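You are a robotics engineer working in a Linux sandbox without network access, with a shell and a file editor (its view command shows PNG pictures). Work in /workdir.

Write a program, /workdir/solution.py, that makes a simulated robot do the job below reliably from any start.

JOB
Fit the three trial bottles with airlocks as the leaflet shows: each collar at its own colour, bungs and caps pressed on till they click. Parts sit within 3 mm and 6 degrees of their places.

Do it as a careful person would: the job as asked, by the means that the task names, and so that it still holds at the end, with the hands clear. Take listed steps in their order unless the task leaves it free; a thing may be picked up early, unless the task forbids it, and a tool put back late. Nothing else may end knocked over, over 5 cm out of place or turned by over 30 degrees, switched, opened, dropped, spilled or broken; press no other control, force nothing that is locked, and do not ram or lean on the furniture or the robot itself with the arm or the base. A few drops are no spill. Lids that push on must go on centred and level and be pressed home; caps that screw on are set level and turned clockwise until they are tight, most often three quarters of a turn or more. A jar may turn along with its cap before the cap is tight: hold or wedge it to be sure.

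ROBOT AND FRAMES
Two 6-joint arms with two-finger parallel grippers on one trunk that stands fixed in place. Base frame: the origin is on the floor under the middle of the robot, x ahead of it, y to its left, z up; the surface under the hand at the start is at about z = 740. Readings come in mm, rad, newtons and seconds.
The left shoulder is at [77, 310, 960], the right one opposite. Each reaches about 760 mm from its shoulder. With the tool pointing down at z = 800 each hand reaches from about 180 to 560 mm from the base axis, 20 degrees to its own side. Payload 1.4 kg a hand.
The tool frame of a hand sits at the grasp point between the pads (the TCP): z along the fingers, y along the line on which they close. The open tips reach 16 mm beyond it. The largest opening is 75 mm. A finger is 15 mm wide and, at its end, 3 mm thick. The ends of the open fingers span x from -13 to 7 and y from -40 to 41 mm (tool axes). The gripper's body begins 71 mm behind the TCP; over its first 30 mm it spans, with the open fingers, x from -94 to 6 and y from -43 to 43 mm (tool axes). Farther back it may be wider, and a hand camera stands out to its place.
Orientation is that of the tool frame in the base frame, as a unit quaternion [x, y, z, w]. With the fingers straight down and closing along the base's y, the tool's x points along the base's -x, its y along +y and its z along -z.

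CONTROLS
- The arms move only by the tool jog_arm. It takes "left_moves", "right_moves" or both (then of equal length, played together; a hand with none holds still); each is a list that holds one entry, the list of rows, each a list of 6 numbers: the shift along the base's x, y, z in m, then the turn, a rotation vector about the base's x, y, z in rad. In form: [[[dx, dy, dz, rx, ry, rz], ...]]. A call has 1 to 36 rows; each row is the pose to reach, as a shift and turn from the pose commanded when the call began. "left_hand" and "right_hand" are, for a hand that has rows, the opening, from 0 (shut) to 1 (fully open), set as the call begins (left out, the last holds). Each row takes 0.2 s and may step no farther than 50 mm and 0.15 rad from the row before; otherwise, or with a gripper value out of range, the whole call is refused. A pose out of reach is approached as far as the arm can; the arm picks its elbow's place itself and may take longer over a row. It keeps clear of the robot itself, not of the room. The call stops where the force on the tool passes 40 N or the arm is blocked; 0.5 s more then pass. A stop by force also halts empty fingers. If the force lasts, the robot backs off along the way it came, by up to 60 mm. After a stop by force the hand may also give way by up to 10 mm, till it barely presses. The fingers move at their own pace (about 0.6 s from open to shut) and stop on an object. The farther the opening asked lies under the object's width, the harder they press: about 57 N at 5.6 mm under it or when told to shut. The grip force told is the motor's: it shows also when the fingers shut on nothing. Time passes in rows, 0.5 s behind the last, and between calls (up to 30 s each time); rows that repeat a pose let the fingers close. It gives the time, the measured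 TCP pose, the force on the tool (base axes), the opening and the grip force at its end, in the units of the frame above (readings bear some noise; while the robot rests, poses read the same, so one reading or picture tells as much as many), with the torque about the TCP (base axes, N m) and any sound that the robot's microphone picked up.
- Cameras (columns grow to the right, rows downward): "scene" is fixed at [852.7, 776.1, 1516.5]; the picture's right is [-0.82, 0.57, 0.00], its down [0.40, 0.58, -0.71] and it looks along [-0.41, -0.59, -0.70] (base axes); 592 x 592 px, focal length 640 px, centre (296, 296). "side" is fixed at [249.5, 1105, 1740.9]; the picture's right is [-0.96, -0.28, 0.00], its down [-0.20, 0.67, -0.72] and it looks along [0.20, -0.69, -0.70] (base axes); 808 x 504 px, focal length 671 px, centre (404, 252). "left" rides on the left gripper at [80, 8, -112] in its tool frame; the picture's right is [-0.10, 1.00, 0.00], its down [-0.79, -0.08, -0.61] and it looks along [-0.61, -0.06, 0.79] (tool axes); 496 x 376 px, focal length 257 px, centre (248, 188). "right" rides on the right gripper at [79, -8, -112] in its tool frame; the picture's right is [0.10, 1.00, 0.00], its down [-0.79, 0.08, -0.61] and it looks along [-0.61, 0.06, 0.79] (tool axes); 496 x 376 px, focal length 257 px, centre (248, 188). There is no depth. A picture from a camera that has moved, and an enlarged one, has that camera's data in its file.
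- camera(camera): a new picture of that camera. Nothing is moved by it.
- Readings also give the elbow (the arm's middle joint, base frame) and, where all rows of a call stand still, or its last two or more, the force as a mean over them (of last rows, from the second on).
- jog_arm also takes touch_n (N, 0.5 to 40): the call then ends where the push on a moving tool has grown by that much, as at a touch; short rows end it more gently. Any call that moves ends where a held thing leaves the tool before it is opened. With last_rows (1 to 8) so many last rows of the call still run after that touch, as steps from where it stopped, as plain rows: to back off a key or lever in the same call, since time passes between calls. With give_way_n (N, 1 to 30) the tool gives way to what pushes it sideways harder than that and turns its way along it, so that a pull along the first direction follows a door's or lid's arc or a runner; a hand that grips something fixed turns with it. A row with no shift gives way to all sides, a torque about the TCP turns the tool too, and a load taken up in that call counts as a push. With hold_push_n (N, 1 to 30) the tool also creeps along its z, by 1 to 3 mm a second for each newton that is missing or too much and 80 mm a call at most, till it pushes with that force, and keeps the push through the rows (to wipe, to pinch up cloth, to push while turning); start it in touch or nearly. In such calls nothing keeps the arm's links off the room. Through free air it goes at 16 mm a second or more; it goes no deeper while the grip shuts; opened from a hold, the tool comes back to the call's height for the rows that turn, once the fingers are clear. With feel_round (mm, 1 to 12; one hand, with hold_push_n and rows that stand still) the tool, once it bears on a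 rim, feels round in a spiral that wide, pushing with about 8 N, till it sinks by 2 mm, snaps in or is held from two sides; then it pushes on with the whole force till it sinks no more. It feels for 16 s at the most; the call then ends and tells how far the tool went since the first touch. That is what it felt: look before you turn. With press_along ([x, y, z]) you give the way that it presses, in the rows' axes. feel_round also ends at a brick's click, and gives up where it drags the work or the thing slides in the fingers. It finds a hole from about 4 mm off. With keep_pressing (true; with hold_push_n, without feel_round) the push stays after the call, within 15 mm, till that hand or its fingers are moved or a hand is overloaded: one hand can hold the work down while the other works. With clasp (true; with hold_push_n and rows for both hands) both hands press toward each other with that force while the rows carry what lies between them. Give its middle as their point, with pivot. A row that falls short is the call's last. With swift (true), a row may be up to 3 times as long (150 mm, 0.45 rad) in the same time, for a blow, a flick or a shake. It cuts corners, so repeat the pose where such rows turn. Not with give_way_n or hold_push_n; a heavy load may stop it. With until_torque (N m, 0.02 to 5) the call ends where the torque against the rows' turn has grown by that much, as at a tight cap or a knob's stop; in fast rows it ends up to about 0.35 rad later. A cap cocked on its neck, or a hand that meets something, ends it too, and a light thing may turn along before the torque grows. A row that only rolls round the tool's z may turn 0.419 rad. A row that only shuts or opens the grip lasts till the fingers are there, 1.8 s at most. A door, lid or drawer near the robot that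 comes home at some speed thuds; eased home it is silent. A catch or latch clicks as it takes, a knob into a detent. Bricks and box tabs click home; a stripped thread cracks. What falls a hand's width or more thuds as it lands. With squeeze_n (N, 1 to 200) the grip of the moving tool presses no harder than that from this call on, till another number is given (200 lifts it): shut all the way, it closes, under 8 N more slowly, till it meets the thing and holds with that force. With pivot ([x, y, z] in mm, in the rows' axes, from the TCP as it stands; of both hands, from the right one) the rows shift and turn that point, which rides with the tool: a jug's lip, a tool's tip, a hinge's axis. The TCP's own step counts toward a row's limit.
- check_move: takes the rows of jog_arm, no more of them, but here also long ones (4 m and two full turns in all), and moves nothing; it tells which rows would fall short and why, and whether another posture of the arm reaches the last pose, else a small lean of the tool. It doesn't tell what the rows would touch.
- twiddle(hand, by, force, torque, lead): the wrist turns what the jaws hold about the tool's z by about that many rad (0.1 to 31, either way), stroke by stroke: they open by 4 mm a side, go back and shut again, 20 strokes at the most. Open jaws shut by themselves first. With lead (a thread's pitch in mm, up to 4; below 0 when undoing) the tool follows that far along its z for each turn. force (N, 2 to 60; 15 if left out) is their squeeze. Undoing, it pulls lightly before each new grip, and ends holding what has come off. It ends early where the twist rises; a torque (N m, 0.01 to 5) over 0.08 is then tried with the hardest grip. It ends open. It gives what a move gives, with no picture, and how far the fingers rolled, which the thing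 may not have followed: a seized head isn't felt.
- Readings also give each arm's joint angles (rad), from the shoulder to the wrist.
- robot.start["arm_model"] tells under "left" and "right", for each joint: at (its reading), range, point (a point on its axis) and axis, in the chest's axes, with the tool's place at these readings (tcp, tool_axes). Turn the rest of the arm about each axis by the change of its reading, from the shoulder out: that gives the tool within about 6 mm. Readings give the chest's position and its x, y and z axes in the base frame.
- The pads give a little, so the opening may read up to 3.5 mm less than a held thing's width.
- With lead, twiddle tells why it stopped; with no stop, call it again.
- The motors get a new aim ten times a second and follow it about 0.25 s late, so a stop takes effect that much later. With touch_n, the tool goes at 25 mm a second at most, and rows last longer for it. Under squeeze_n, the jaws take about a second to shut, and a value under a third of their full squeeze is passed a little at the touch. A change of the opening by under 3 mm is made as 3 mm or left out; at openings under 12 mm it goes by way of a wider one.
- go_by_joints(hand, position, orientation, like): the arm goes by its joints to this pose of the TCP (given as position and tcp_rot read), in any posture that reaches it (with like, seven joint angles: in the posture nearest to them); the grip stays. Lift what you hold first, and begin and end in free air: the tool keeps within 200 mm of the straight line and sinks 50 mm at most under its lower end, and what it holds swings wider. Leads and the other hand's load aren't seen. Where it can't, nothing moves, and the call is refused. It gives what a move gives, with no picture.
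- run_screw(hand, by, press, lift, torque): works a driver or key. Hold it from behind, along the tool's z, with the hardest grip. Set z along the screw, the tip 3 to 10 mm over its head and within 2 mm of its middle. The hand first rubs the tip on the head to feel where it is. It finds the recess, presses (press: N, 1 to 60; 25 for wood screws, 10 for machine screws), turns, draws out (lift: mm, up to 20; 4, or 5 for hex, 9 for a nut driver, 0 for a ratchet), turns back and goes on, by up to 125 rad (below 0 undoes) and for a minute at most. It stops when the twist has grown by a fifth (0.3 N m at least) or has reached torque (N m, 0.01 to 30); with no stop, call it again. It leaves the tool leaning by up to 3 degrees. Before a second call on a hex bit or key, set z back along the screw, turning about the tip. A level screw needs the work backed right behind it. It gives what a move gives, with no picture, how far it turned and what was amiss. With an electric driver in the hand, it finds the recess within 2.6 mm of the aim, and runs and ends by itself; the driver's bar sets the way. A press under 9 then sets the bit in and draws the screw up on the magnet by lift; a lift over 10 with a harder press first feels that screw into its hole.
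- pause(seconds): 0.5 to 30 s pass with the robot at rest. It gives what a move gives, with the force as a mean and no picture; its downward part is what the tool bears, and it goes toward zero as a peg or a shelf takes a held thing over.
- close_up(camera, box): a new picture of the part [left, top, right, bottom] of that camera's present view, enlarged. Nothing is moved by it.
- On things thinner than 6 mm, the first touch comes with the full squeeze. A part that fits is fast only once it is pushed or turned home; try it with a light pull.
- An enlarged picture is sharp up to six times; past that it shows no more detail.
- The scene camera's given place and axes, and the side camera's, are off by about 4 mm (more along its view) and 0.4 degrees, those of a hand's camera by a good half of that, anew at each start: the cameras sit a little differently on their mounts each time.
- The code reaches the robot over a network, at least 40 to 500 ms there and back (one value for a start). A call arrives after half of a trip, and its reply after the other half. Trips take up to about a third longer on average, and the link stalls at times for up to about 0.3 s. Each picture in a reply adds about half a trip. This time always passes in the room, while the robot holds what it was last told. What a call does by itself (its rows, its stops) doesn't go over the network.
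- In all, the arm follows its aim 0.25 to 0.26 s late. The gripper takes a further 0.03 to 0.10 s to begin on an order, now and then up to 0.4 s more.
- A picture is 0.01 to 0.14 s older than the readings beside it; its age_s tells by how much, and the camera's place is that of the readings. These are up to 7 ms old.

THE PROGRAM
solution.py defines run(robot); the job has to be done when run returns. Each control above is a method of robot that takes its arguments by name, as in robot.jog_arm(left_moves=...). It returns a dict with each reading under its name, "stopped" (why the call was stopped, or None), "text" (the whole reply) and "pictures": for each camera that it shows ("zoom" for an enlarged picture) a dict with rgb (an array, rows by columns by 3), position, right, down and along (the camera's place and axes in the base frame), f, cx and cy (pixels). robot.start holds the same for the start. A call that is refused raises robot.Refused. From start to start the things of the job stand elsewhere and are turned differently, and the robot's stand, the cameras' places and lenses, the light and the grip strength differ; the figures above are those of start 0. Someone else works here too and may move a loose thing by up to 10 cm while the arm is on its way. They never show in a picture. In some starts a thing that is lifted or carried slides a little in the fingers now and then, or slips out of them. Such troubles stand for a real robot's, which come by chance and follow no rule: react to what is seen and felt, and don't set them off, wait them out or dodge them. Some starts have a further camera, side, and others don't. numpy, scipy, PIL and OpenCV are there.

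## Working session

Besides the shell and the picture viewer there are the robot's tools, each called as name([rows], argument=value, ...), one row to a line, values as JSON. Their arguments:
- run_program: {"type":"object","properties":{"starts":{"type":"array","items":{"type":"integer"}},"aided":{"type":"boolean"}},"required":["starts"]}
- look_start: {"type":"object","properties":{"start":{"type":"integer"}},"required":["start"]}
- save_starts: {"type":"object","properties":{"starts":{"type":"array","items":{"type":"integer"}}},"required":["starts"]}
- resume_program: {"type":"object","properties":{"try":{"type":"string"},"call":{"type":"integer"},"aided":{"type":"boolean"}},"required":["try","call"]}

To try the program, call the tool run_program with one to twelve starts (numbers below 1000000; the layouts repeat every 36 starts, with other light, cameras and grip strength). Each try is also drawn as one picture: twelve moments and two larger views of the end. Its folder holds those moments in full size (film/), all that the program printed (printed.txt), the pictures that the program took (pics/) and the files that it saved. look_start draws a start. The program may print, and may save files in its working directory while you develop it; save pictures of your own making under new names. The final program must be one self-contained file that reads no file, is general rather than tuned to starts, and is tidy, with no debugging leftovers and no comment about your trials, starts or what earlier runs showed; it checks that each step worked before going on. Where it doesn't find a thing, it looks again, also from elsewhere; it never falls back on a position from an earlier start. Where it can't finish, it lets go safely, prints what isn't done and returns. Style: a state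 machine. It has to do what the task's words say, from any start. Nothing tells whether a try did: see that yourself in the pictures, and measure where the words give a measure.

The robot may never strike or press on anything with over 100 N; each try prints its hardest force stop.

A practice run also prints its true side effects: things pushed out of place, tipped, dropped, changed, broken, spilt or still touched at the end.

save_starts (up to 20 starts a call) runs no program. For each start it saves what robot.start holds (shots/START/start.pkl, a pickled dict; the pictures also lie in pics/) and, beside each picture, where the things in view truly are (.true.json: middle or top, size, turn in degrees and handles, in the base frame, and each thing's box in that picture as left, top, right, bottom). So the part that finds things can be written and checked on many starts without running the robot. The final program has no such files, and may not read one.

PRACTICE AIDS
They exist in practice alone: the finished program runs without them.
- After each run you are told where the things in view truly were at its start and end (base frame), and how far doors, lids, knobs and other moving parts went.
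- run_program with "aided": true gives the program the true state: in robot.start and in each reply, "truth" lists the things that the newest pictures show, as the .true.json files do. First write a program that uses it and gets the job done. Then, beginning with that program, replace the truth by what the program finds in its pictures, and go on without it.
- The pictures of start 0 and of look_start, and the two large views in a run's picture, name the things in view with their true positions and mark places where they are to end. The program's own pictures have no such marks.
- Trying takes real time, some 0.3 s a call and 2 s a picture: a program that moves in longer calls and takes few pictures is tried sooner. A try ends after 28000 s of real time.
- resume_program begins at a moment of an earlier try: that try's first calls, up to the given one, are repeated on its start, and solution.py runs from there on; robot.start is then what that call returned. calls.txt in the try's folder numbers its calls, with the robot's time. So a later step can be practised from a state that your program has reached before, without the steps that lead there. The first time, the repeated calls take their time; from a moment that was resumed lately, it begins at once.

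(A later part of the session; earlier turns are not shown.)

View /workdir/tmp/a.png

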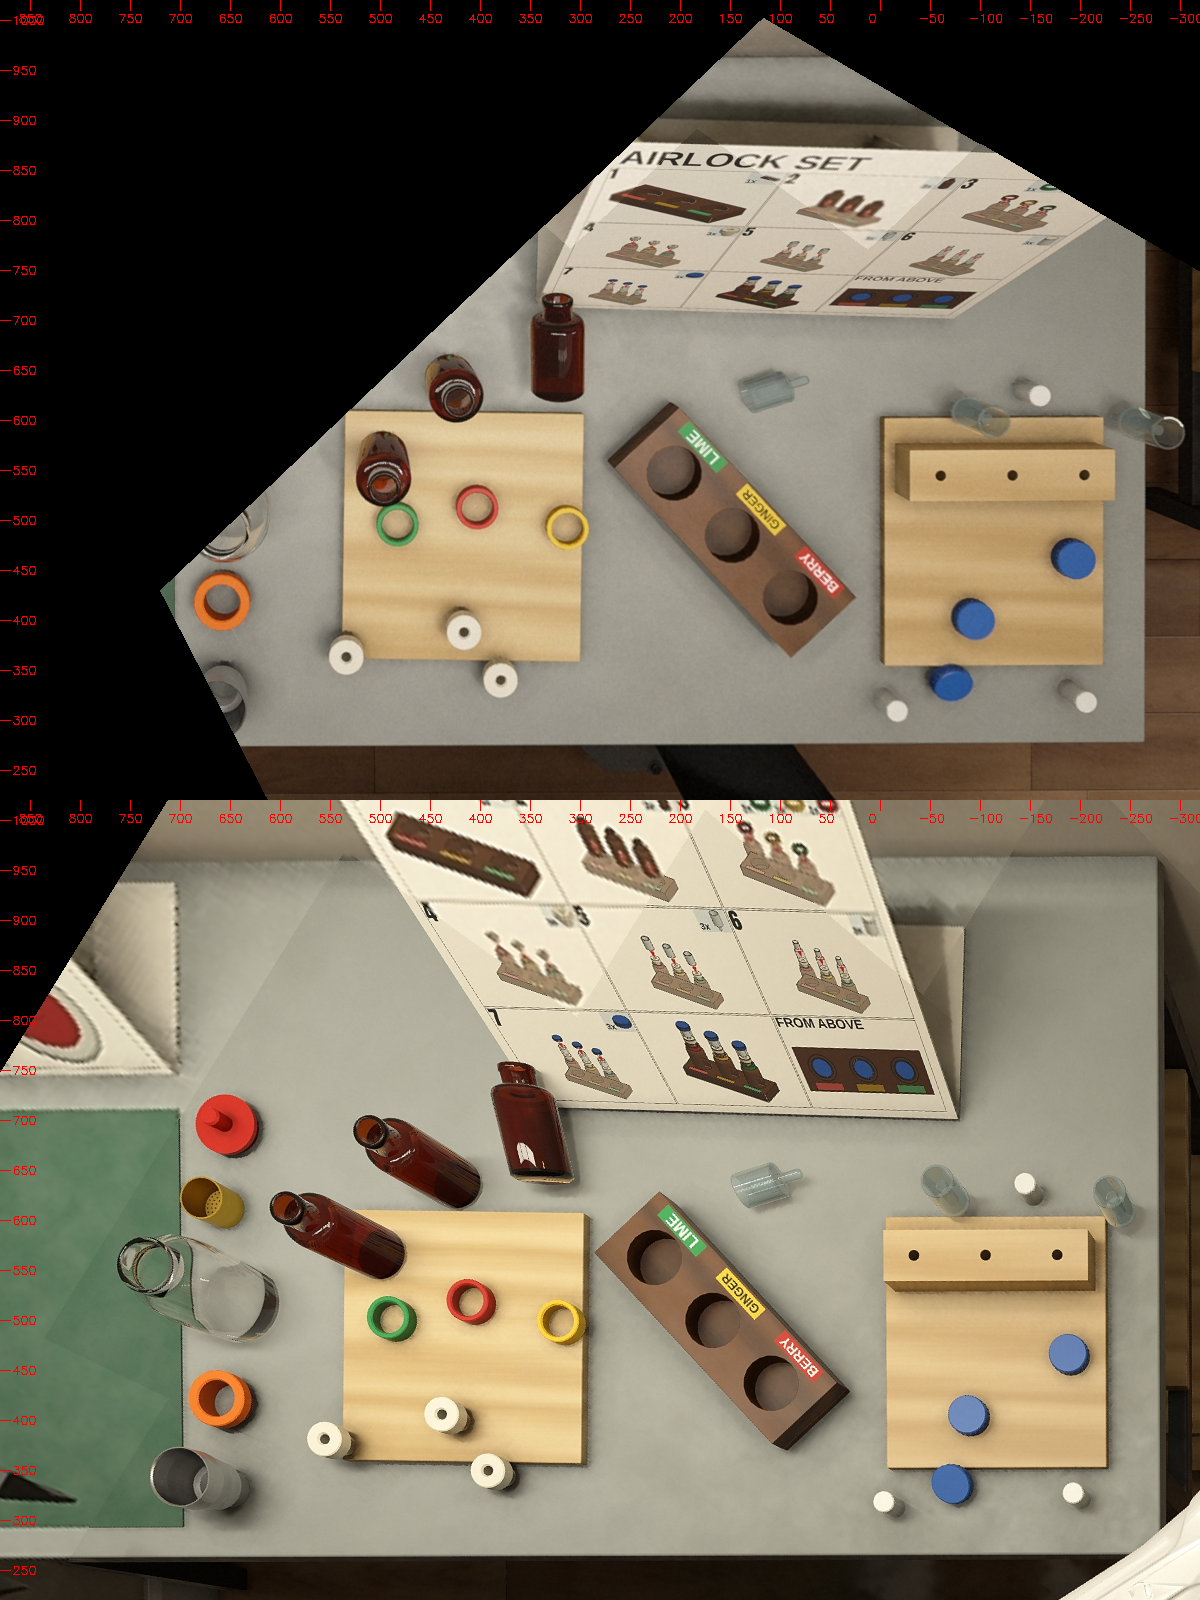

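```bash
cd /workdir; ls; wc -l src/* dev/*.py; cat src/00_head.py src/10_geometry.py src/20_shapes.py
```

```text
dev
pics
runs
shots
solution.py
src
start0
tmp
    20 src/00_head.py
   281 src/10_geometry.py
    53 src/20_shapes.py
   205 src/30_vision.py
   212 src/40_robot.py
    57 src/50_finding.py
    76 src/60_planning.py
     5 dev/beam.py
     7 dev/build.py
    32 dev/cal1.py
    31 dev/cal2.py
    50 dev/collect.py
     9 dev/data.py
    83 dev/fit0.py
    17 dev/hand1.py
     7 dev/hand2.py
    62 dev/kin0.py
   916 dev/lib.py
    14 dev/m1.py
    14 dev/own1.py
    40 dev/own2.py
    11 dev/own3.py
    13 dev/play.py
    11 dev/play2.py
    11 dev/play3.py
    13 dev/plot.py
    40 dev/prof.py
    41 dev/prof2.py
     9 dev/t_stand.py
    10 dev/t_stand2.py
    13 dev/tools_montage.py
     7 dev/tools_truth.py
    12 dev/top.py
    16 dev/util.py
     5 dev/v1.py
  2403 total
"""Fit three trial bottles with airlocks, in the order that the leaflet shows.

Lengths are in mm and angles in rad. A pose is a 4x4 matrix. The world frame is the robot's
base frame, pinned to the bottle stand: both arms are calibrated against the stand.
"""
import heapq
import itertools
from dataclasses import dataclass, field
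from functools import cached_property

import cv2
import numpy as np
from scipy.optimize import least_squares
from scipy.sparse.csgraph import dijkstra
from scipy.spatial import ConvexHull
from scipy.spatial.distance import cdist
from scipy.spatial.transform import Rotation

DEG = np.pi / 180
EX, EY, UP = np.eye(3)
# ---------------------------------------------------------------------------------------------
# Geometry
# ---------------------------------------------------------------------------------------------

def norm(v):
    return np.linalg.norm(v, axis=-1)


def unit(v):
    return v / (norm(v)[..., None] + 1e-12)


def angle_between(a, b):
    return np.arccos(np.clip(np.dot(a, b), -1, 1))


def shift(p):
    """The pose(s) that only translate by p."""
    p = np.asarray(p, float)
    pose = np.tile(np.eye(4), p.shape[:-1] + (1, 1))
    pose[..., :3, 3] = p
    return pose


def turn(axis, angle=1.0):
    """The pose(s) that only turn, by the rotation vector axis * angle."""
    vector = np.asarray(angle, float)[..., None] * axis
    pose = shift(np.zeros_like(vector))
    matrices = Rotation.from_rotvec(vector.reshape(-1, 3)).as_matrix()
    pose[..., :3, :3] = matrices.reshape(vector.shape + (3,))
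    return pose


def inverse(pose):
    return np.linalg.inv(pose)


def apply(pose, points):
    """Points carried by a pose; n points and m poses give m x n points."""
    points = np.asarray(points, float)
    moved = np.atleast_2d(points) @ np.swapaxes(pose[..., :3, :3], -1, -2) + pose[..., None, :3, 3]
    return moved[..., 0, :] if points.ndim == 1 else moved


def nudge(pose, twist):
    """A pose shifted by twist[:3] and turned about its own origin by twist[3:] (world axes)."""
    moved = turn(np.asarray(twist[3:], float)) @ pose
    moved[:3, 3] = pose[:3, 3] + twist[:3]
    return moved


def twist_between(start, end):
    rotation = Rotation.from_matrix(end[:3, :3] @ start[:3, :3].T).as_rotvec()
    return np.r_[end[:3, 3] - start[:3, 3], rotation]


def leaning(place, heading=0.0, tilt=0.0):
    """The pose at a place whose z axis leans by tilt towards a compass heading."""
    return shift(place) @ turn(UP, heading) @ turn(EY, tilt)


def line_points(start, end, step):
    count = max(2, int(norm(end - start) / step))
    share = (np.arange(count)[:, None] + 0.5) / count
    return start + share * (end - start), np.tile(unit(end - start), (count, 1))


def circle_points(centre, radius, step):
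    count = max(12, int(2 * np.pi * radius / step))
    angle = (np.arange(count) + 0.3) * 2 * np.pi / count
    cos, sin = np.cos(angle), np.sin(angle)
    return centre + radius * np.c_[cos, sin, 0 * cos], np.c_[-sin, cos, 0 * cos]


def rectangle_points(centre, half_x, half_y, step):
    corners = centre + np.array([(-1, -1, 0), (1, -1, 0), (1, 1, 0), (-1, 1, 0)]) * [half_x, half_y, 0]
    return joined(line_points(corners[i - 1], corners[i], step) for i in range(4))


def joined(pieces):
    """One (points, tangents) pair from a list of them."""
    pieces = list(pieces) + [(np.zeros((0, 3)), np.zeros((0, 3)))]
    return np.vstack([p[0] for p in pieces]), np.vstack([p[1] for p in pieces])


class Lathe:
    """A solid of revolution. Its (radius, height) profile runs outwards along the bottom first."""

    def __init__(self, profile, translucent=False, crease=25 * DEG):
        self.start = np.array(profile, float)
        self.height = self.start[:, 1].max()
        self.start[:, 1] -= self.height / 2
        self.end = np.roll(self.start, -1, axis=0)
        self.normal = unit((self.end - self.start)[:, ::-1] * [1, -1])
        self.level = (self.normal * self.start).sum(1)
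        self.radius = self.start[:, 0].max()
        self.bound = norm(self.start).max()
        self.step = max(self.bound / 25, 1.0)
        self.corners = np.vstack([circle_points(height * UP, self.radius, 4)[0]
                                  for height in (-self.height / 2, self.height / 2)])
        self.translucent, self.crease = translucent, crease

    def edges(self, eye, step):
        """Points and tangents of the creases and contours that show from a point of view."""
        pieces = []
        reach, bearing = np.hypot(eye[0], eye[1]), np.arctan2(eye[1], eye[0])
        for i, (radius, height) in enumerate(self.start):
            if radius > 0:
                points, tangents = circle_points(height * UP, radius, step)
                seen_from = np.c_[points[:, :2] @ eye[:2] / radius, np.full(len(points), eye[2])]
                before, after = (seen_from @ self.normal[k] > self.level[k] for k in (i - 1, i))
                sharp = angle_between(self.normal[i - 1], self.normal[i]) > self.crease
                shows = (before != after) | (sharp & (before | self.translucent))
                pieces.append((points[shows], tangents[shows]))
            outward, upward = self.normal[i]
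            grazing = (self.level[i] - upward * eye[2]) / (outward * reach + 1e-9)
            if abs(grazing) < 1 and radius > 0 and norm(self.end[i] - self.start[i]) > step / 2:
                for side in (-1, 1):
                    spin = turn(UP, bearing + side * np.arccos(grazing))[:3, [0, 2]]
                    pieces.append(line_points(spin @ self.start[i], spin @ self.end[i], step))
        points, tangents = joined(pieces)
        shows = ~self.hides(points, eye)
        return points[shows], tangents[shows]

    def hides(self, points, eye):
        """Whether the solid stands between each point and the eye."""
        hidden = np.zeros(len(points), bool)
        if self.translucent:
            return hidden
        ray = unit(eye - points)
        outward, upward = self.normal.T
        base, slope = self.level - upward * points[:, 2:], -upward * ray[:, 2:]
        flat, flat_ray = points[:, None, :2], ray[:, None, :2]
        a = outward ** 2 * (flat_ray ** 2).sum(2) - slope ** 2 + 1e-12
        b = outward ** 2 * (flat * flat_ray).sum(2) - base * slope
        c = outward ** 2 * (flat ** 2).sum(2) - base ** 2
        root = np.sqrt(np.maximum(b * b - a * c, 0))
        for far in ((-b + root) / a, (-b - root) / a):
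            hit = points[:, None] + far[..., None] * ray[:, None]
            hit = np.dstack([norm(hit[..., :2]), hit[..., 2]])
            detour = norm(hit - self.start) + norm(hit - self.end) - norm(self.end - self.start)
            hidden |= ((detour < 1e-3) & (far > 0.7) & (far < norm(eye - points)[:, None])).any(1)
        return hidden

    @cached_property
    def distance_map(self):
        """Signed distance to the profile on a grid of 0.25 mm, with 20 mm of border."""
        outline = (self.start + [0, self.height / 2 + 20]) * 4 - 0.5
        size = (int(self.height + 40) * 4, int(self.radius + 20) * 4)
        inside = cv2.fillPoly(np.zeros(size, np.uint8), [np.int32(outline * 16)], 1, shift=4)
        return (cv2.distanceTransform(1 - inside, cv2.DIST_L2, 0)
                - cv2.distanceTransform(inside, cv2.DIST_L2, 0)) / 4

    def distance(self, points):
        rows, columns = self.distance_map.shape
        column, row = norm(points[..., :2]) * 4, (points[..., 2] + self.height / 2 + 20) * 4
        near_column, near_row = np.clip(column, 0, columns - 1), np.clip(row, 0, rows - 1)
        return (self.distance_map[near_row.astype(int), near_column.astype(int)]
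                + np.hypot(column - near_column, row - near_row) / 4)

    def surface(self, step):
        """Points spread over the surface."""
        rings = [point for start, end in zip(self.start, self.end)
                 for point in np.linspace(start, end, int(norm(end - start) / step) + 1, False)]
        return np.vstack([circle_points(height * UP, radius, step)[0] for radius, height in rings])


class Block:
    """A convex solid, with markings (a function of the step that gives their edges) on top."""

    def __init__(self, corners, markings=None):
        self.corners = np.array(corners, float)
        hull = ConvexHull(self.corners)
        self.planes = np.unique(hull.equations.round(5), axis=0)
        self.bound = norm(self.corners).max()
        self.step = self.bound / 35
        self.markings = markings
        self.creases = []
        for i, face in enumerate(hull.simplices):
            for k, j in enumerate(hull.neighbors[i]):
                if i < j and hull.equations[i, :3] @ hull.equations[j, :3] < 0.99:
                    self.creases.append((self.corners[np.delete(face, k)], hull.equations[[i, j]]))

    def edges(self, eye, step):
        pieces = [line_points(*ends, step) for ends, faces in self.creases
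                  if (faces[:, :3] @ eye + faces[:, 3] > 0).any()]
        return joined(pieces + (self.markings(step) if self.markings else []))

    def hides(self, points, eye):
        start = points @ self.planes[:, :3].T + self.planes[:, 3] + 0.05
        end = self.planes[:, :3] @ eye + self.planes[:, 3] + 0.05
        crossing = start / (start - end + 1e-12)
        enters = np.where(start > end, crossing, 0).max(1)
        leaves = np.where(start <= end, crossing, 1).min(1)
        return np.maximum(enters, 0) < np.minimum(leaves, 1)

    def distance(self, points):
        return (points @ self.planes[:, :3].T + self.planes[:, 3]).max(-1)


class Wire:
    """Edges alone, given as chains of points."""

    def __init__(self, chains):
        self.chains = [np.array(chain, float) for chain in chains]
        self.bound = norm(np.vstack(self.chains)).max()
        self.step = self.bound / 50

    def edges(self, eye, step):
        return joined(line_points(a, b, step) for chain in self.chains for a, b in zip(chain, chain[1:]))


class Balls:
    """A solid made of balls, each given as (x, y, z, radius)."""

    def __init__(self, balls):
        self.centres, self.radii = balls[:, :3], balls[:, 3]
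        self.bound = (norm(self.centres) + self.radii).max()
        self.corners = np.vstack([self.centres - balls[:, 3:], self.centres + balls[:, 3:]])

    def hides(self, points, eye):
        ray, towards = unit(points - eye), self.centres - eye
        along = ray @ towards.T
        return ((norm(towards) ** 2 - along ** 2 < self.radii ** 2) & (along > self.radii)
                & (along < norm(points - eye)[:, None])).any(1)

    def distance(self, points):
        return (cdist(points, self.centres) - self.radii).min(-1)


def box(xs, ys, zs, markings=None):
    return Block(list(itertools.product(xs, ys, zs)), markings)


@dataclass(eq=False)
class Thing:
    """A solid at a pose."""
    kind: str
    shape: object
    pose: np.ndarray
    score: float = 0.0

    @property
    def place(self):
        return self.pose[:3, 3]

    @property
    def axis(self):
        return self.pose[:3, 2]

    @property
    def corners(self):
        return apply(self.pose, self.shape.corners)

    def at(self, pose):
        return Thing(self.kind, self.shape, pose, self.score)

    def edges(self, eye, step):
        points, tangents = self.shape.edges(apply(inverse(self.pose), eye), step)
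        return apply(self.pose, points), tangents @ self.pose[:3, :3].T

    def hides(self, points, eye):
        local = inverse(self.pose)
        return self.shape.hides(apply(local, points), apply(local, eye))

    def distance(self, points):
        return self.shape.distance((points - self.place) @ self.pose[:3, :3])


def clearance(centres, radii, obstacles, enough=30.0):
    """For each set of balls, its least distance from the obstacles, counted up to `enough`."""
    flat, reach = centres.reshape(-1, 3), np.broadcast_to(radii, centres.shape[:-1]).ravel()
    gaps = np.full(len(flat), enough)
    lows, highs = (flat - reach[:, None] - enough).T, (flat + reach[:, None] + enough).T
    for thing in obstacles:
        corners, near = thing.corners, np.arange(len(flat))
        for k in (2, 1, 0):
            near = near[(lows[k, near] < corners[:, k].max()) & (highs[k, near] > corners[:, k].min())]
        if len(near):
            gaps[near] = np.minimum(gaps[near], thing.distance(flat[near]) - reach[near])
    return gaps.reshape(centres.shape[:-1]).min(-1, initial=enough)
# ---------------------------------------------------------------------------------------------
# The shapes of the parts, the furniture and the robot
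# ---------------------------------------------------------------------------------------------

TABLE_TOP = 740.0
WELLS = {"red": np.array([-84.0, 4, 15]), "yellow": np.array([0.0, 4, 15]),
         "green": np.array([84.0, 4, 15])}
LABELS = {colour: well - [0, 37.8, 0] for colour, well in WELLS.items()}


def stand_markings(step):
    return ([circle_points(well, 26.95, step) for well in WELLS.values()]
            + [rectangle_points(label, 28.15, 7.65, step) for label in LABELS.values()])


STAND = box((-128, 128), (-44, 44), (-15, 15), stand_markings)

BOTTLE = Lathe([(0, 0), (24, 0), (25.9, 2.3), (25.9, 71), (24.8, 76), (21.1, 79.1), (14.1, 80.2),
                (14.05, 94.4), (14.8, 95.1), (14.9, 98.9), (14.1, 100), (11.65, 100),
                (11.1, 98.9), (11, 80), (0, 80)])
COLLAR = Lathe([(15.6, 0), (21, 0), (21, 10.1), (20.2, 11), (16.75, 11), (15.55, 9.75)])
BUNG = Lathe([(4.75, 0), (9.1, 0), (10.65, 2.5), (10.7, 14), (16.2, 14), (17, 14.8), (17, 24),
              (16, 25), (6.3, 25), (4.8, 23.4)])
BODY = Lathe([(0, 0), (3.4, 0), (4.4, 1.5), (4.5, 20.6), (15.9, 20.8), (15.9, 63), (13.9, 63),
              (13.9, 23.5), (6, 23.5), (5.95, 51.3), (0, 51.3)], translucent=True)
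BELL = Lathe([(7.5, 0), (10.35, 0), (10.4, 24.3), (9.5, 25.5), (0, 25.5), (0, 23.5), (7.5, 23.5)])
CAP = Lathe([(16.5, 0), (19, 0), (18.95, 9.85), (18, 11), (0, 11), (0, 9), (16.5, 9)])

# A finger's outline in the tool's frame, as (x, z, thickness): its tip, then its root.
FINGER = ([(-7, 16, 2.7), (6.5, 16, 2.7), (-22, -2, 6), (-30, -12, 7.5), (6.5, -12, 7.5)],
          [(-30, -12, 7.5), (6.5, -12, 7.5), (-62, -38, 19), (-95, -55, 26), (6.5, -55, 26)])
FINGER_BLOCKS = {side: [Block([(x, side * y, z) for x, z, thick in piece for y in (0, thick)])
                        for piece in FINGER] for side in (-1, 1)}
OPEN_FINGERS = Wire([[(x, side * y, z) for x, y, z in chain] for side in (-1, 1) for chain in (
    [(6.4, 40.1, 12.05), (6.4, 44.35, -11.95), (6.4, 59.4, -47.95)],
    [(-9.3, 37.5, 10.05), (-20.5, 37.5, -3.95), (-31.6, 37.5, -21.95)],
    [(6.4, 38.2, 13.65), (6.4, 39.3, 13.65)])])
FINGER_BALLS = np.array([(x, radius, z, radius) for z, radius, xs in (
    (14.5, 1.5, (-6, -0.5, 4.7)), (10, 2, (-10, -3, 4.5)), (4, 2.6, (-14, -5, 4)),
    (-4, 3.4, (-20, -8.5, 3)), (-14, 4.8, (-28, -13, 1.5)), (-26, 7.2, (-38, -19, -0.5)),
    (-40, 10.5, (-52, -28, -4)), (-54, 13, (-84, -58, -32, -6))) for x in xs])
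HAND_BALLS = np.array([(x, y, -73, 18) for x in (-82, -57, -32, -7) for y in (-29, 0, 29)]
                      + [(-44, 0, z, 33) for z in (-105, -135, -165)]
                      + [(x, 0, -122, 12) for x in (5, 28, 51)], float)
CAMERA_BALL = np.array([86, 8, -122, 21.0])
WRIST_BALLS = np.array([(-45, 0, 0, 36), (-78, 0, 0, 36), (-40, 0, -45, 36), (0, 0, -74, 46)], float)
FOREARM_BALLS = np.array([(-60 * min(z / 60, 1), 0, z, 45) for z in (0, 50, 100, 150, 200)], float)
UPPER_ARM_BALLS = np.array([(0, 0, z, 55) for z in (0, 66, 132, 198)], float)
OPEN = 75.0

TRUNK = [Thing("trunk", box((-80, 178), (-430, 430), (818, 872)), np.eye(4)),
         Thing("trunk", box((-85, -5), (-40, 40), (870, 1700)), np.eye(4))]
TABLE = Thing("table", box((100, 1100), (-700, 1400), (-40, 0)), shift(TABLE_TOP * UP))
```

```bash
cd /workdir; cat src/30_vision.py
```

```text
# ---------------------------------------------------------------------------------------------
# Pictures, and fitting solids to their edges
# ---------------------------------------------------------------------------------------------

def camera_pose(picture):
    axes = np.array([picture["right"], picture["down"], picture["along"]], float).T
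    return shift(picture["position"]) @ turn(Rotation.from_matrix(axes).as_rotvec())


def sample(image, pixels):
    """Values of an image at pixel positions of any shape; zero outside it."""
    flat = (pixels.reshape(-1, 2) - 0.5).astype(np.float32)
    grid = np.pad(flat, ((0, 256 - len(flat) % 256), (0, 0))).reshape(-1, 256, 2)
    values = cv2.remap(image, grid, None, cv2.INTER_LINEAR)
    return values.reshape((-1,) + image.shape[2:])[:len(flat)].reshape(
        pixels.shape[:-1] + image.shape[2:])


class View:
    """A picture, its camera's pose, how well that is known, and the robot's parts before it."""

    def __init__(self, picture, pose):
        self.rgb, self.focal = picture["rgb"], picture["f"]
        self.centre = np.array([picture["cx"], picture["cy"]], float)
        self.size = np.array(self.rgb.shape[1::-1])
        self.picture, self.pose = picture, pose
        self.doubt, self.screens = 1.0, []

    @property
    def eye(self):
        return self.pose[:3, 3]

    def project(self, points):
        local = (points - self.eye) @ self.pose[:3, :3]
        return self.centre + self.focal * local[..., :2] / np.maximum(local[..., 2:], 1e-3)

    def ray(self, pixels):
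        local = (np.asarray(pixels, float) - self.centre) / self.focal
        return unit(local @ self.pose[:3, :2].T + self.pose[:3, 2])

    def on_level(self, pixels, height):
        ray = self.ray(pixels)
        return self.eye + ray * (height - self.eye[2]) / np.minimum(ray[..., 2:], -1e-3)

    def scale(self, point):
        """Pixels per mm at a point."""
        return self.focal / max((point - self.eye) @ self.pose[:3, 2], 1.0)

    def shows(self, points, others=(), border=3):
        pixels = self.project(points)
        shown = ((pixels > border) & (pixels < self.size - border)).all(-1)
        shown &= (points - self.eye) @ self.pose[:3, 2] > 0
        for thing in itertools.chain(self.screens, others):
            towards = thing.place - self.eye
            if (norm(np.cross(unit(points - self.eye), towards)) < thing.shape.bound).any():
                shown &= ~thing.hides(points, self.eye)
        return shown

    def outline(self, thing, step, others=()):
        """A thing's visible edges: their points, pixels and normals in the picture."""
        points, tangents = thing.edges(self.eye, step)
        shown = self.shows(points, others)
        points, pixels = points[shown], self.project(points[shown])
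        along = unit(self.project(points + 0.1 * tangents[shown]) - pixels)
        return points, pixels, along[:, ::-1] * [-1, 1]

    @cached_property
    def smooth(self):
        return cv2.GaussianBlur(self.rgb.astype(np.float32), (0, 0), 0.9)

    @cached_property
    def tensor(self):
        """Colour gradient as (cos, sin) of its doubled angle times its square, and the square."""
        dx, dy = (cv2.Sobel(self.smooth, cv2.CV_32F, k, 1 - k, scale=1 / 8) for k in (1, 0))
        return np.dstack([(dx * dx - dy * dy).sum(2), 2 * (dx * dy).sum(2),
                          (dx * dx + dy * dy).sum(2)])

    @cached_property
    def faint(self):
        """The squared gradient at which an edge begins to stand out from the grain."""
        return max(8 * float(np.percentile(self.tensor[::3, ::3, 2], 35)), 3.0)

    @cached_property
    def directions(self):
        """Edge direction as a doubled angle, of length 1 on clear edges and 0 on blank ground."""
        return self.tensor[..., :2] / (self.tensor[..., 2:] + self.faint)

    @cached_property
    def hsv(self):
        """Hue in degrees, saturation from 0 to 1, and value, each as an image."""
        return cv2.split(cv2.cvtColor(self.smooth, cv2.COLOR_RGB2HSV))

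    def around(self, place, radius, scale):
        """The part of the view round a place, shrunk to at most `scale` pixels per mm."""
        middle, half = self.project(place), radius * self.scale(place)
        low = np.clip(middle - half, 0, self.size - 8).astype(int)
        high = np.clip(middle + half, low + 8, self.size).astype(int)
        factor = min(scale / self.scale(place), 1.0)
        rgb = cv2.resize(self.rgb[low[1]:high[1], low[0]:high[0]], None, fx=factor, fy=factor,
                         interpolation=cv2.INTER_AREA)
        cx, cy = (self.centre - low) * factor
        part = View({"rgb": rgb, "f": self.focal * factor, "cx": cx, "cy": cy}, self.pose)
        part.doubt, part.screens, part.faint = self.doubt, self.screens, self.faint
        return part

    def slide(self, thing, radius, others=()):
        """The thing slid across the line of sight to where its outline agrees best, and scored."""
        scale = self.scale(thing.place)
        _, pixels, normals = self.outline(thing, 3 * thing.shape.step, others)
        steps = np.arange(-int(radius * scale), int(radius * scale) + 1)
        slides = np.stack(np.meshgrid(steps, steps), -1).reshape(-1, 1, 2)
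        found = sample(self.directions, pixels + slides).reshape(len(slides), -1)
        scores = found @ doubled(normals).ravel().astype(np.float32) / (len(pixels) + 8)
        moved = shift(self.pose[:3, :2] @ slides[scores.argmax(), 0] / scale) @ thing.pose
        return Thing(thing.kind, thing.shape, moved, float(scores.max()))

    def find_edges(self, pixels, normals, reach):
        """How far along each normal the likeliest edge lies, and how clear it is (0 to 1)."""
        steps = np.linspace(-reach - 1, reach + 1, 4 * int(min(reach, 10)) + 9)
        tensor = sample(self.tensor, pixels[:, None] + steps[:, None] * normals[:, None])
        across = (tensor[..., :2] * doubled(normals)[:, None]).sum(2)
        strength = np.maximum(across + tensor[..., 2], 0) ** 0.5
        clear = np.clip(across / (tensor[..., 2] + self.faint), 0, 1)
        left, middle, right = strength[:, :-2], strength[:, 1:-1], strength[:, 2:]
        merit = ((middle > left) & (middle >= right)) * clear[:, 1:-1] * middle ** 0.3
        merit = merit * np.exp(-(steps[1:-1] / reach) ** 2)
        best = (np.arange(len(pixels)), merit.argmax(1))
        bend = np.minimum(left[best] - 2 * middle[best] + right[best], -1e-6)
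        fine = np.clip((left[best] - right[best]) / (2 * bend), -1, 1) * (steps[1] - steps[0])
        return steps[1:-1][best[1]] + fine, clear[:, 1:-1][best] * (merit[best] > 0)


def doubled(normals):
    return np.stack([normals[..., 0] ** 2 - normals[..., 1] ** 2,
                     2 * normals[..., 0] * normals[..., 1]], -1)


@dataclass
class Fit:
    """A fitted thing, the share of its visible edges that were found, and their length."""
    thing: Thing
    match: float
    seen: float
    covariance: np.ndarray


def edge_equations(thing, view, slack, reach, others):
    """One equation for each edge point, in the thing's twist and the picture's slide and swell."""
    points, pixels, normals = view.outline(thing, thing.shape.step, others)
    scale, outward = view.scale(thing.place), pixels - view.project(thing.place)
    sliding = np.c_[normals * scale, (outward * normals).sum(1)]
    pixels = pixels + slack[:2] * scale + slack[2] * outward
    window, noise = max(reach * scale, 1.5), max(0.5, 0.15 * scale)
    gaps, clear = view.find_edges(pixels, normals, window)
    depth, sight = (points - view.eye) @ view.pose[:3, 2], ((pixels - view.centre) * normals).sum(1)
    push = np.c_[normals * view.focal, -sight] @ view.pose[:3, :3].T / depth[:, None]
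    slopes = np.c_[push, np.cross(points - thing.place, push), sliding]
    return slopes / noise, gaps / noise, clear, np.full(len(points), max(0.4 * window / noise, 1.2))


def fit_together(things, spreads, views, reaches, others=()):
    """Move things till their edges lie on those in the pictures; returns a Fit for each.

    spreads: how far each thing may shift (mm) and turn (rad). reaches: how far to look for edges
    (mm), round by round. Each picture may slide by its doubt and swell a little, for all things
    alike, so that their relative places come out better than the cameras' poses are known.
    """
    anchors, count = things, 6 * len(things)
    prior = np.concatenate([np.repeat(spread, 6 // len(spread)) for spread in spreads]
                           + [[view.doubt, view.doubt, 0.004] for view in views]) ** -2.0
    slack = np.zeros((len(views), 3))
    for reach in reaches:
        equations = []
        for (i, thing), (k, view) in itertools.product(enumerate(things), enumerate(views)):
            screens = list(others) + things[:i] + things[i + 1:]
            slopes, *rest = edge_equations(thing, view, slack[k], reach, screens)
            rows = np.zeros((len(slopes), len(prior)))
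            rows[:, np.r_[6 * i:6 * i + 6, count + 3 * k:count + 3 * k + 3]] = slopes
            equations.append((rows, *rest, np.full(len(rows), i)))
        rows, gaps, weights, widths, owners = map(np.concatenate, zip(*equations))
        state = np.concatenate([twist_between(anchor.pose, thing.pose)
                                for anchor, thing in zip(anchors, things)] + [slack.ravel()])
        change = np.zeros(len(prior))
        for _ in range(4):
            trust = weights / (1 + ((gaps - rows @ change) / widths) ** 2) ** 2
            hessian = rows.T @ (rows * trust[:, None]) / 4 + np.diag(prior)
            change = np.linalg.solve(hessian, rows.T @ (trust * gaps) / 4 - prior * state)
        things = [thing.at(nudge(thing.pose, change[6 * i:6 * i + 6])) for i, thing in enumerate(things)]
        slack = slack + change[count:].reshape(-1, 3)
    found, covariance = np.sqrt(weights) * (abs(gaps - rows @ change) < 1.5), np.linalg.inv(hessian)
    return [Fit(thing, found[owners == i].sum() / max((owners == i).sum(), 1),
                (owners == i).sum() * thing.shape.step, covariance[6 * i:6 * i + 6, 6 * i:6 * i + 6])
            for i, thing in enumerate(things)]


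def fit(thing, spread, views, reaches, others=()):
    return fit_together([thing], [spread], views, reaches, others)[0]


def best_fit(guesses, views, radius, spread, reaches, others=(), count=4):
    """Slide each guess over the first view, fit the likeliest to all, and return the best."""
    coarse = views[0].around(guesses[0].place, guesses[0].shape.bound + 2 * radius, 0.7)
    slid = sorted((coarse.slide(guess, radius, others) for guess in guesses), key=lambda thing: -thing.score)
    return max((fit(thing, spread, views, reaches, others) for thing in slid[:count]),
               key=lambda seen: seen.match)
```

```bash
cd /workdir; cat src/40_robot.py
```

```text
# ---------------------------------------------------------------------------------------------
# The robot: kinematics, cameras and arms
# ---------------------------------------------------------------------------------------------

SHOULDER_REACH, UPPER_ARM, FOREARM, WRIST = 20.0, 264.0, np.array([-60.0, 0, 245]), 74.0
TOOL = np.array([44, 0, 166.3])
JOINT_LIMITS = np.array([[-2.0, -1.45, 0.45, -1.5, -1.4, -2.02], [2.0, 2.0, 2.95, 1.5, 1.4, 2.02]])


def link_poses(joints):
    """Poses of the upper arm, forearm, wrist and tool in the shoulder's frame."""
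    swing, lift, elbow, pitch, yaw, roll = np.moveaxis(joints, -1, 0)
    upper = turn(UP, swing) @ shift(SHOULDER_REACH * EX) @ turn(EY, lift)
    fore = upper @ shift(UPPER_ARM * UP) @ turn(EY, elbow)
    wrist = fore @ shift(FOREARM) @ turn(EY, pitch) @ shift(WRIST * UP)
    return upper, fore, wrist, wrist @ turn(EX, yaw) @ turn(UP, roll) @ shift(TOOL)


def joints_for(tool):
    """The elbow-up joint angles for tool poses in the shoulder's frame; straight if too far."""
    wrist = apply(tool, -TOOL)
    swing = np.arctan2(wrist[..., 1], wrist[..., 0])
    axes = turn(UP, -swing) @ tool
    pitch = np.arctan2(axes[..., 0, 2], axes[..., 2, 2]) % (2 * np.pi)
    out = norm(wrist[..., :2]) - SHOULDER_REACH - WRIST * np.sin(pitch)
    rise, fore = wrist[..., 2] - WRIST * np.cos(pitch), norm(FOREARM)
    bend = np.arccos(np.clip((out ** 2 + rise ** 2 - UPPER_ARM ** 2 - fore ** 2)
                             / (2 * UPPER_ARM * fore), -1, 1))
    lift = np.arctan2(out, rise) - np.arctan2(fore * np.sin(bend), UPPER_ARM + fore * np.cos(bend))
    elbow = bend - np.arctan2(FOREARM[0], FOREARM[2])
    return np.stack([swing, lift, elbow, pitch - lift - elbow,
                     np.arcsin(np.clip(-axes[..., 1, 2], -1, 1)),
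                     np.arctan2(axes[..., 1, 0], axes[..., 1, 1])], -1)


class Camera:
    """A fixed camera. The errors of its told pose are learnt from sightings of the stand."""

    spread = np.r_[[5.0] * 3, [0.4 * DEG] * 3]

    def __init__(self, robot, name):
        self.robot, self.name = robot, name
        self.first = robot.start["pictures"][name]
        self.errors, self.sightings = np.zeros(len(self.spread)), []

    def told(self):
        return camera_pose(self.first)

    def corrected(self, told, errors):
        return nudge(told, errors)

    def learn(self, view, seen, stand):
        """Take in that the stand was fitted as `seen` in a view of this camera."""
        floor = np.diag(np.r_[[0.4] * 3, [0.15 * DEG] * 3] ** 2)
        weight = np.linalg.cholesky(np.linalg.inv(seen.covariance + floor)).T
        self.sightings.append((camera_pose(view.picture), inverse(view.pose) @ seen.thing.pose,
                               stand.pose, weight))

        def misfit(scaled):
            return np.concatenate([scaled] + [
                weight @ twist_between(truth, self.corrected(told, scaled * self.spread) @ relative)
                for told, relative, truth, weight in self.sightings])

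        solution = least_squares(misfit, self.errors / self.spread, loss="soft_l1", f_scale=2.5)
        self.errors = solution.x * self.spread

    def present(self):
        """A view with the camera's present pose, to aim with."""
        return View(self.first, self.corrected(self.told(), self.errors))

    def take(self, window=None):
        """A new picture: all of it, or the window [left, top, right, bottom] enlarged."""
        if window is None:
            picture = self.robot.camera(camera=self.name)["pictures"][self.name]
        else:
            window = [int(round(edge)) for edge in window]
            picture = self.robot.close_up(camera=self.name, box=window)["pictures"]["zoom"]
        return View(picture, self.corrected(camera_pose(picture), self.errors))

    def window(self, points, border):
        """The window that shows these points with a border in mm, or None if they are outside."""
        view = self.present()
        pixels, middle = view.project(points), points.mean(0)
        if not view.shows(middle[None])[0]:
            return None
        low, high = pixels.min(0), pixels.max(0)
        half = ((high - low) / 2 + border * view.scale(middle)) / view.size
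        half = np.clip(half.max(), 1 / 12, 1 / 2) * view.size
        centre = np.clip((low + high) / 2, half, view.size - half)
        return np.r_[centre - half, centre + half]


class Arm(Camera):
    """An arm with its hand camera. Joint angles are as read; poses are true ones.

    Its errors are those of the joint readings, of the shoulder's place and lean, and of the
    camera's mount. Friction makes each joint trail its aim, which the moves make up for.
    """

    spread = np.r_[np.array([1, 1, 1, 4, 1.5, 3]) * DEG, [12.0] * 3, [0.6 * DEG] * 2,
                   [0.5] * 3, [0.25 * DEG] * 3]

    def __init__(self, robot, name):
        super().__init__(robot, name)
        self.side = 1 if name == "left" else -1
        self.shoulder = np.array(robot.start["chest position"]) + [60, 300 * self.side, 0]
        self.read(robot.start)
        self.told_mount = self.mount = inverse(self.read_pose(self.joints)) @ camera_pose(self.first)
        self.aim, self.opening = self.joints, OPEN
        self.sag = np.zeros(6)
        self.play = np.array([0.08, 0.22, 0.15, 0.45, 0.5, 0.5]) * DEG

    def read(self, reply):
        rotation = Rotation.from_quat(reply[f"{self.name}_tcp_rot"]).as_rotvec()
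        self.joints = joints_for(shift(reply[f"{self.name}_position"] - self.shoulder) @ turn(rotation))
        self.width = reply[f"{self.name}_gripper_width"]
        self.reply = reply

    def read_pose(self, joints):
        return shift(self.shoulder) @ link_poses(joints)[-1]

    def base(self, errors):
        return shift(self.shoulder + errors[6:9]) @ turn(np.r_[errors[9:11], 0])

    def told(self):
        return self.read_pose(self.joints) @ self.told_mount

    def corrected(self, told, errors):
        joints = joints_for(shift(-self.shoulder) @ told @ inverse(self.told_mount))
        tool = self.base(errors) @ link_poses(joints + errors[:6])[-1]
        return tool @ nudge(np.eye(4), errors[11:]) @ self.mount

    def check_mount(self):
        """Learn where the camera truly sits from the edges of the open fingers."""
        view = View(self.take().picture, self.told_mount)
        view.doubt = 0.01
        guesses = [Thing("fingers", OPEN_FINGERS, shift(deeper * view.pose[:3, 2])) for deeper in range(-8, 9, 2)]
        seen = best_fit(guesses, [view], 6, (3, 1e-4), (2, 1.5, 1, 1))
        if seen.match > 0.55:
            self.mount = inverse(seen.thing.pose) @ self.told_mount
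        return seen.match > 0.55

    def pose(self, joints=None):
        joints = self.joints if joints is None else joints
        return self.base(self.errors) @ link_poses(joints + self.errors[:6])[-1]

    def solve(self, poses):
        """The joint angles for tool poses, and by how much they lie within their limits."""
        true = joints_for(inverse(self.base(self.errors)) @ poses)
        joints = true - self.errors[:6]
        room = np.minimum(np.minimum(joints, true) - JOINT_LIMITS[0],
                          JOINT_LIMITS[1] - np.maximum(joints, true))
        return joints, room.min(-1)

    def balls(self, joints, opening):
        """The centres and radii of balls that fill the arm, finger tips first."""
        finger = FINGER_BALLS + [0, opening / 2, 0, 0]
        hand = np.vstack([finger, finger * [1, -1, 1, 1], HAND_BALLS, CAMERA_BALL * [1, self.side, 1, 1]])
        groups = (hand, WRIST_BALLS, FOREARM_BALLS, UPPER_ARM_BALLS)
        links = link_poses(joints + self.errors[:6])[::-1]
        centres = [apply(self.base(self.errors) @ link, group[:, :3]) for link, group in zip(links, groups)]
        return np.concatenate(centres, -2), np.vstack(groups)[:, 3]

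    def bulk(self):
        """The arm as it stands now, as an obstacle."""
        return Thing("arm", Balls(np.column_stack(self.balls(self.joints, self.width))), np.eye(4))

    def fingers(self):
        return [Thing("finger", block, self.pose() @ shift(side * self.width / 2 * EY))
                for side, blocks in FINGER_BLOCKS.items() for block in blocks]

    def jog(self, path, opening=None, **options):
        """Play one row for each set of joint angles; returns whether a stop ended it."""
        if opening is not None:
            self.opening = opening
            options[f"{self.name}_hand"] = float(np.clip(opening / OPEN, 0, 1))
        for first in range(0, len(path), 36):
            start, piece = self.read_pose(self.aim), np.array(path[first:first + 36])
            rows = [(twist_between(start, pose) * [1e-3, 1e-3, 1e-3, 1, 1, 1]).tolist()
                    for pose in self.read_pose(piece)]
            self.read(self.robot.jog_arm(**{f"{self.name}_moves": [rows]}, **options))
            self.aim = piece[-1]
            if self.reply["stopped"]:
                self.aim, self.sag = self.joints, np.zeros(6)
                return True
        return False

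    def timed(self, corners, pace):
        """Rows through these joint angles, at most `pace` mm apart and eased at every corner."""
        rows = []
        for start, end in zip(corners, corners[1:]):
            poses = self.read_pose(np.linspace(start, end, 13))
            steps = np.array([twist_between(a, b) for a, b in zip(poses, poses[1:])])
            length = 12 * max(norm(steps[:, :3]).max(), 330 * norm(steps[:, 3:]).max())
            count = int(np.ceil(length / pace)) + (length > pace)
            strides = np.minimum(np.minimum(np.arange(count), np.arange(count)[::-1]) + 0.5, 1)
            rows += list(start + (np.cumsum(strides) / strides.sum())[:, None] * (end - start))
        return rows

    def go(self, corners, pace=42.0, **options):
        """Move through joint angles, aiming past the last by the friction's lag."""
        corners = [self.joints] + list(corners)
        heading = np.tanh((corners[-1] - corners[-2]) / (0.12 * DEG))
        aim = corners[-1] + self.sag + self.play * heading
        rows = self.timed([self.aim] + corners[1:-1] + [aim], pace)
        if self.jog(rows + [aim], **options):
            return False
        missed = np.clip(corners[-1] - self.joints, -DEG, DEG) * heading ** 2
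        if pace < 12:
            self.sag = self.sag + 0.5 * missed
            self.play = np.clip(self.play + 0.2 * missed * heading, 0.03 * DEG, DEG)
        return True
```

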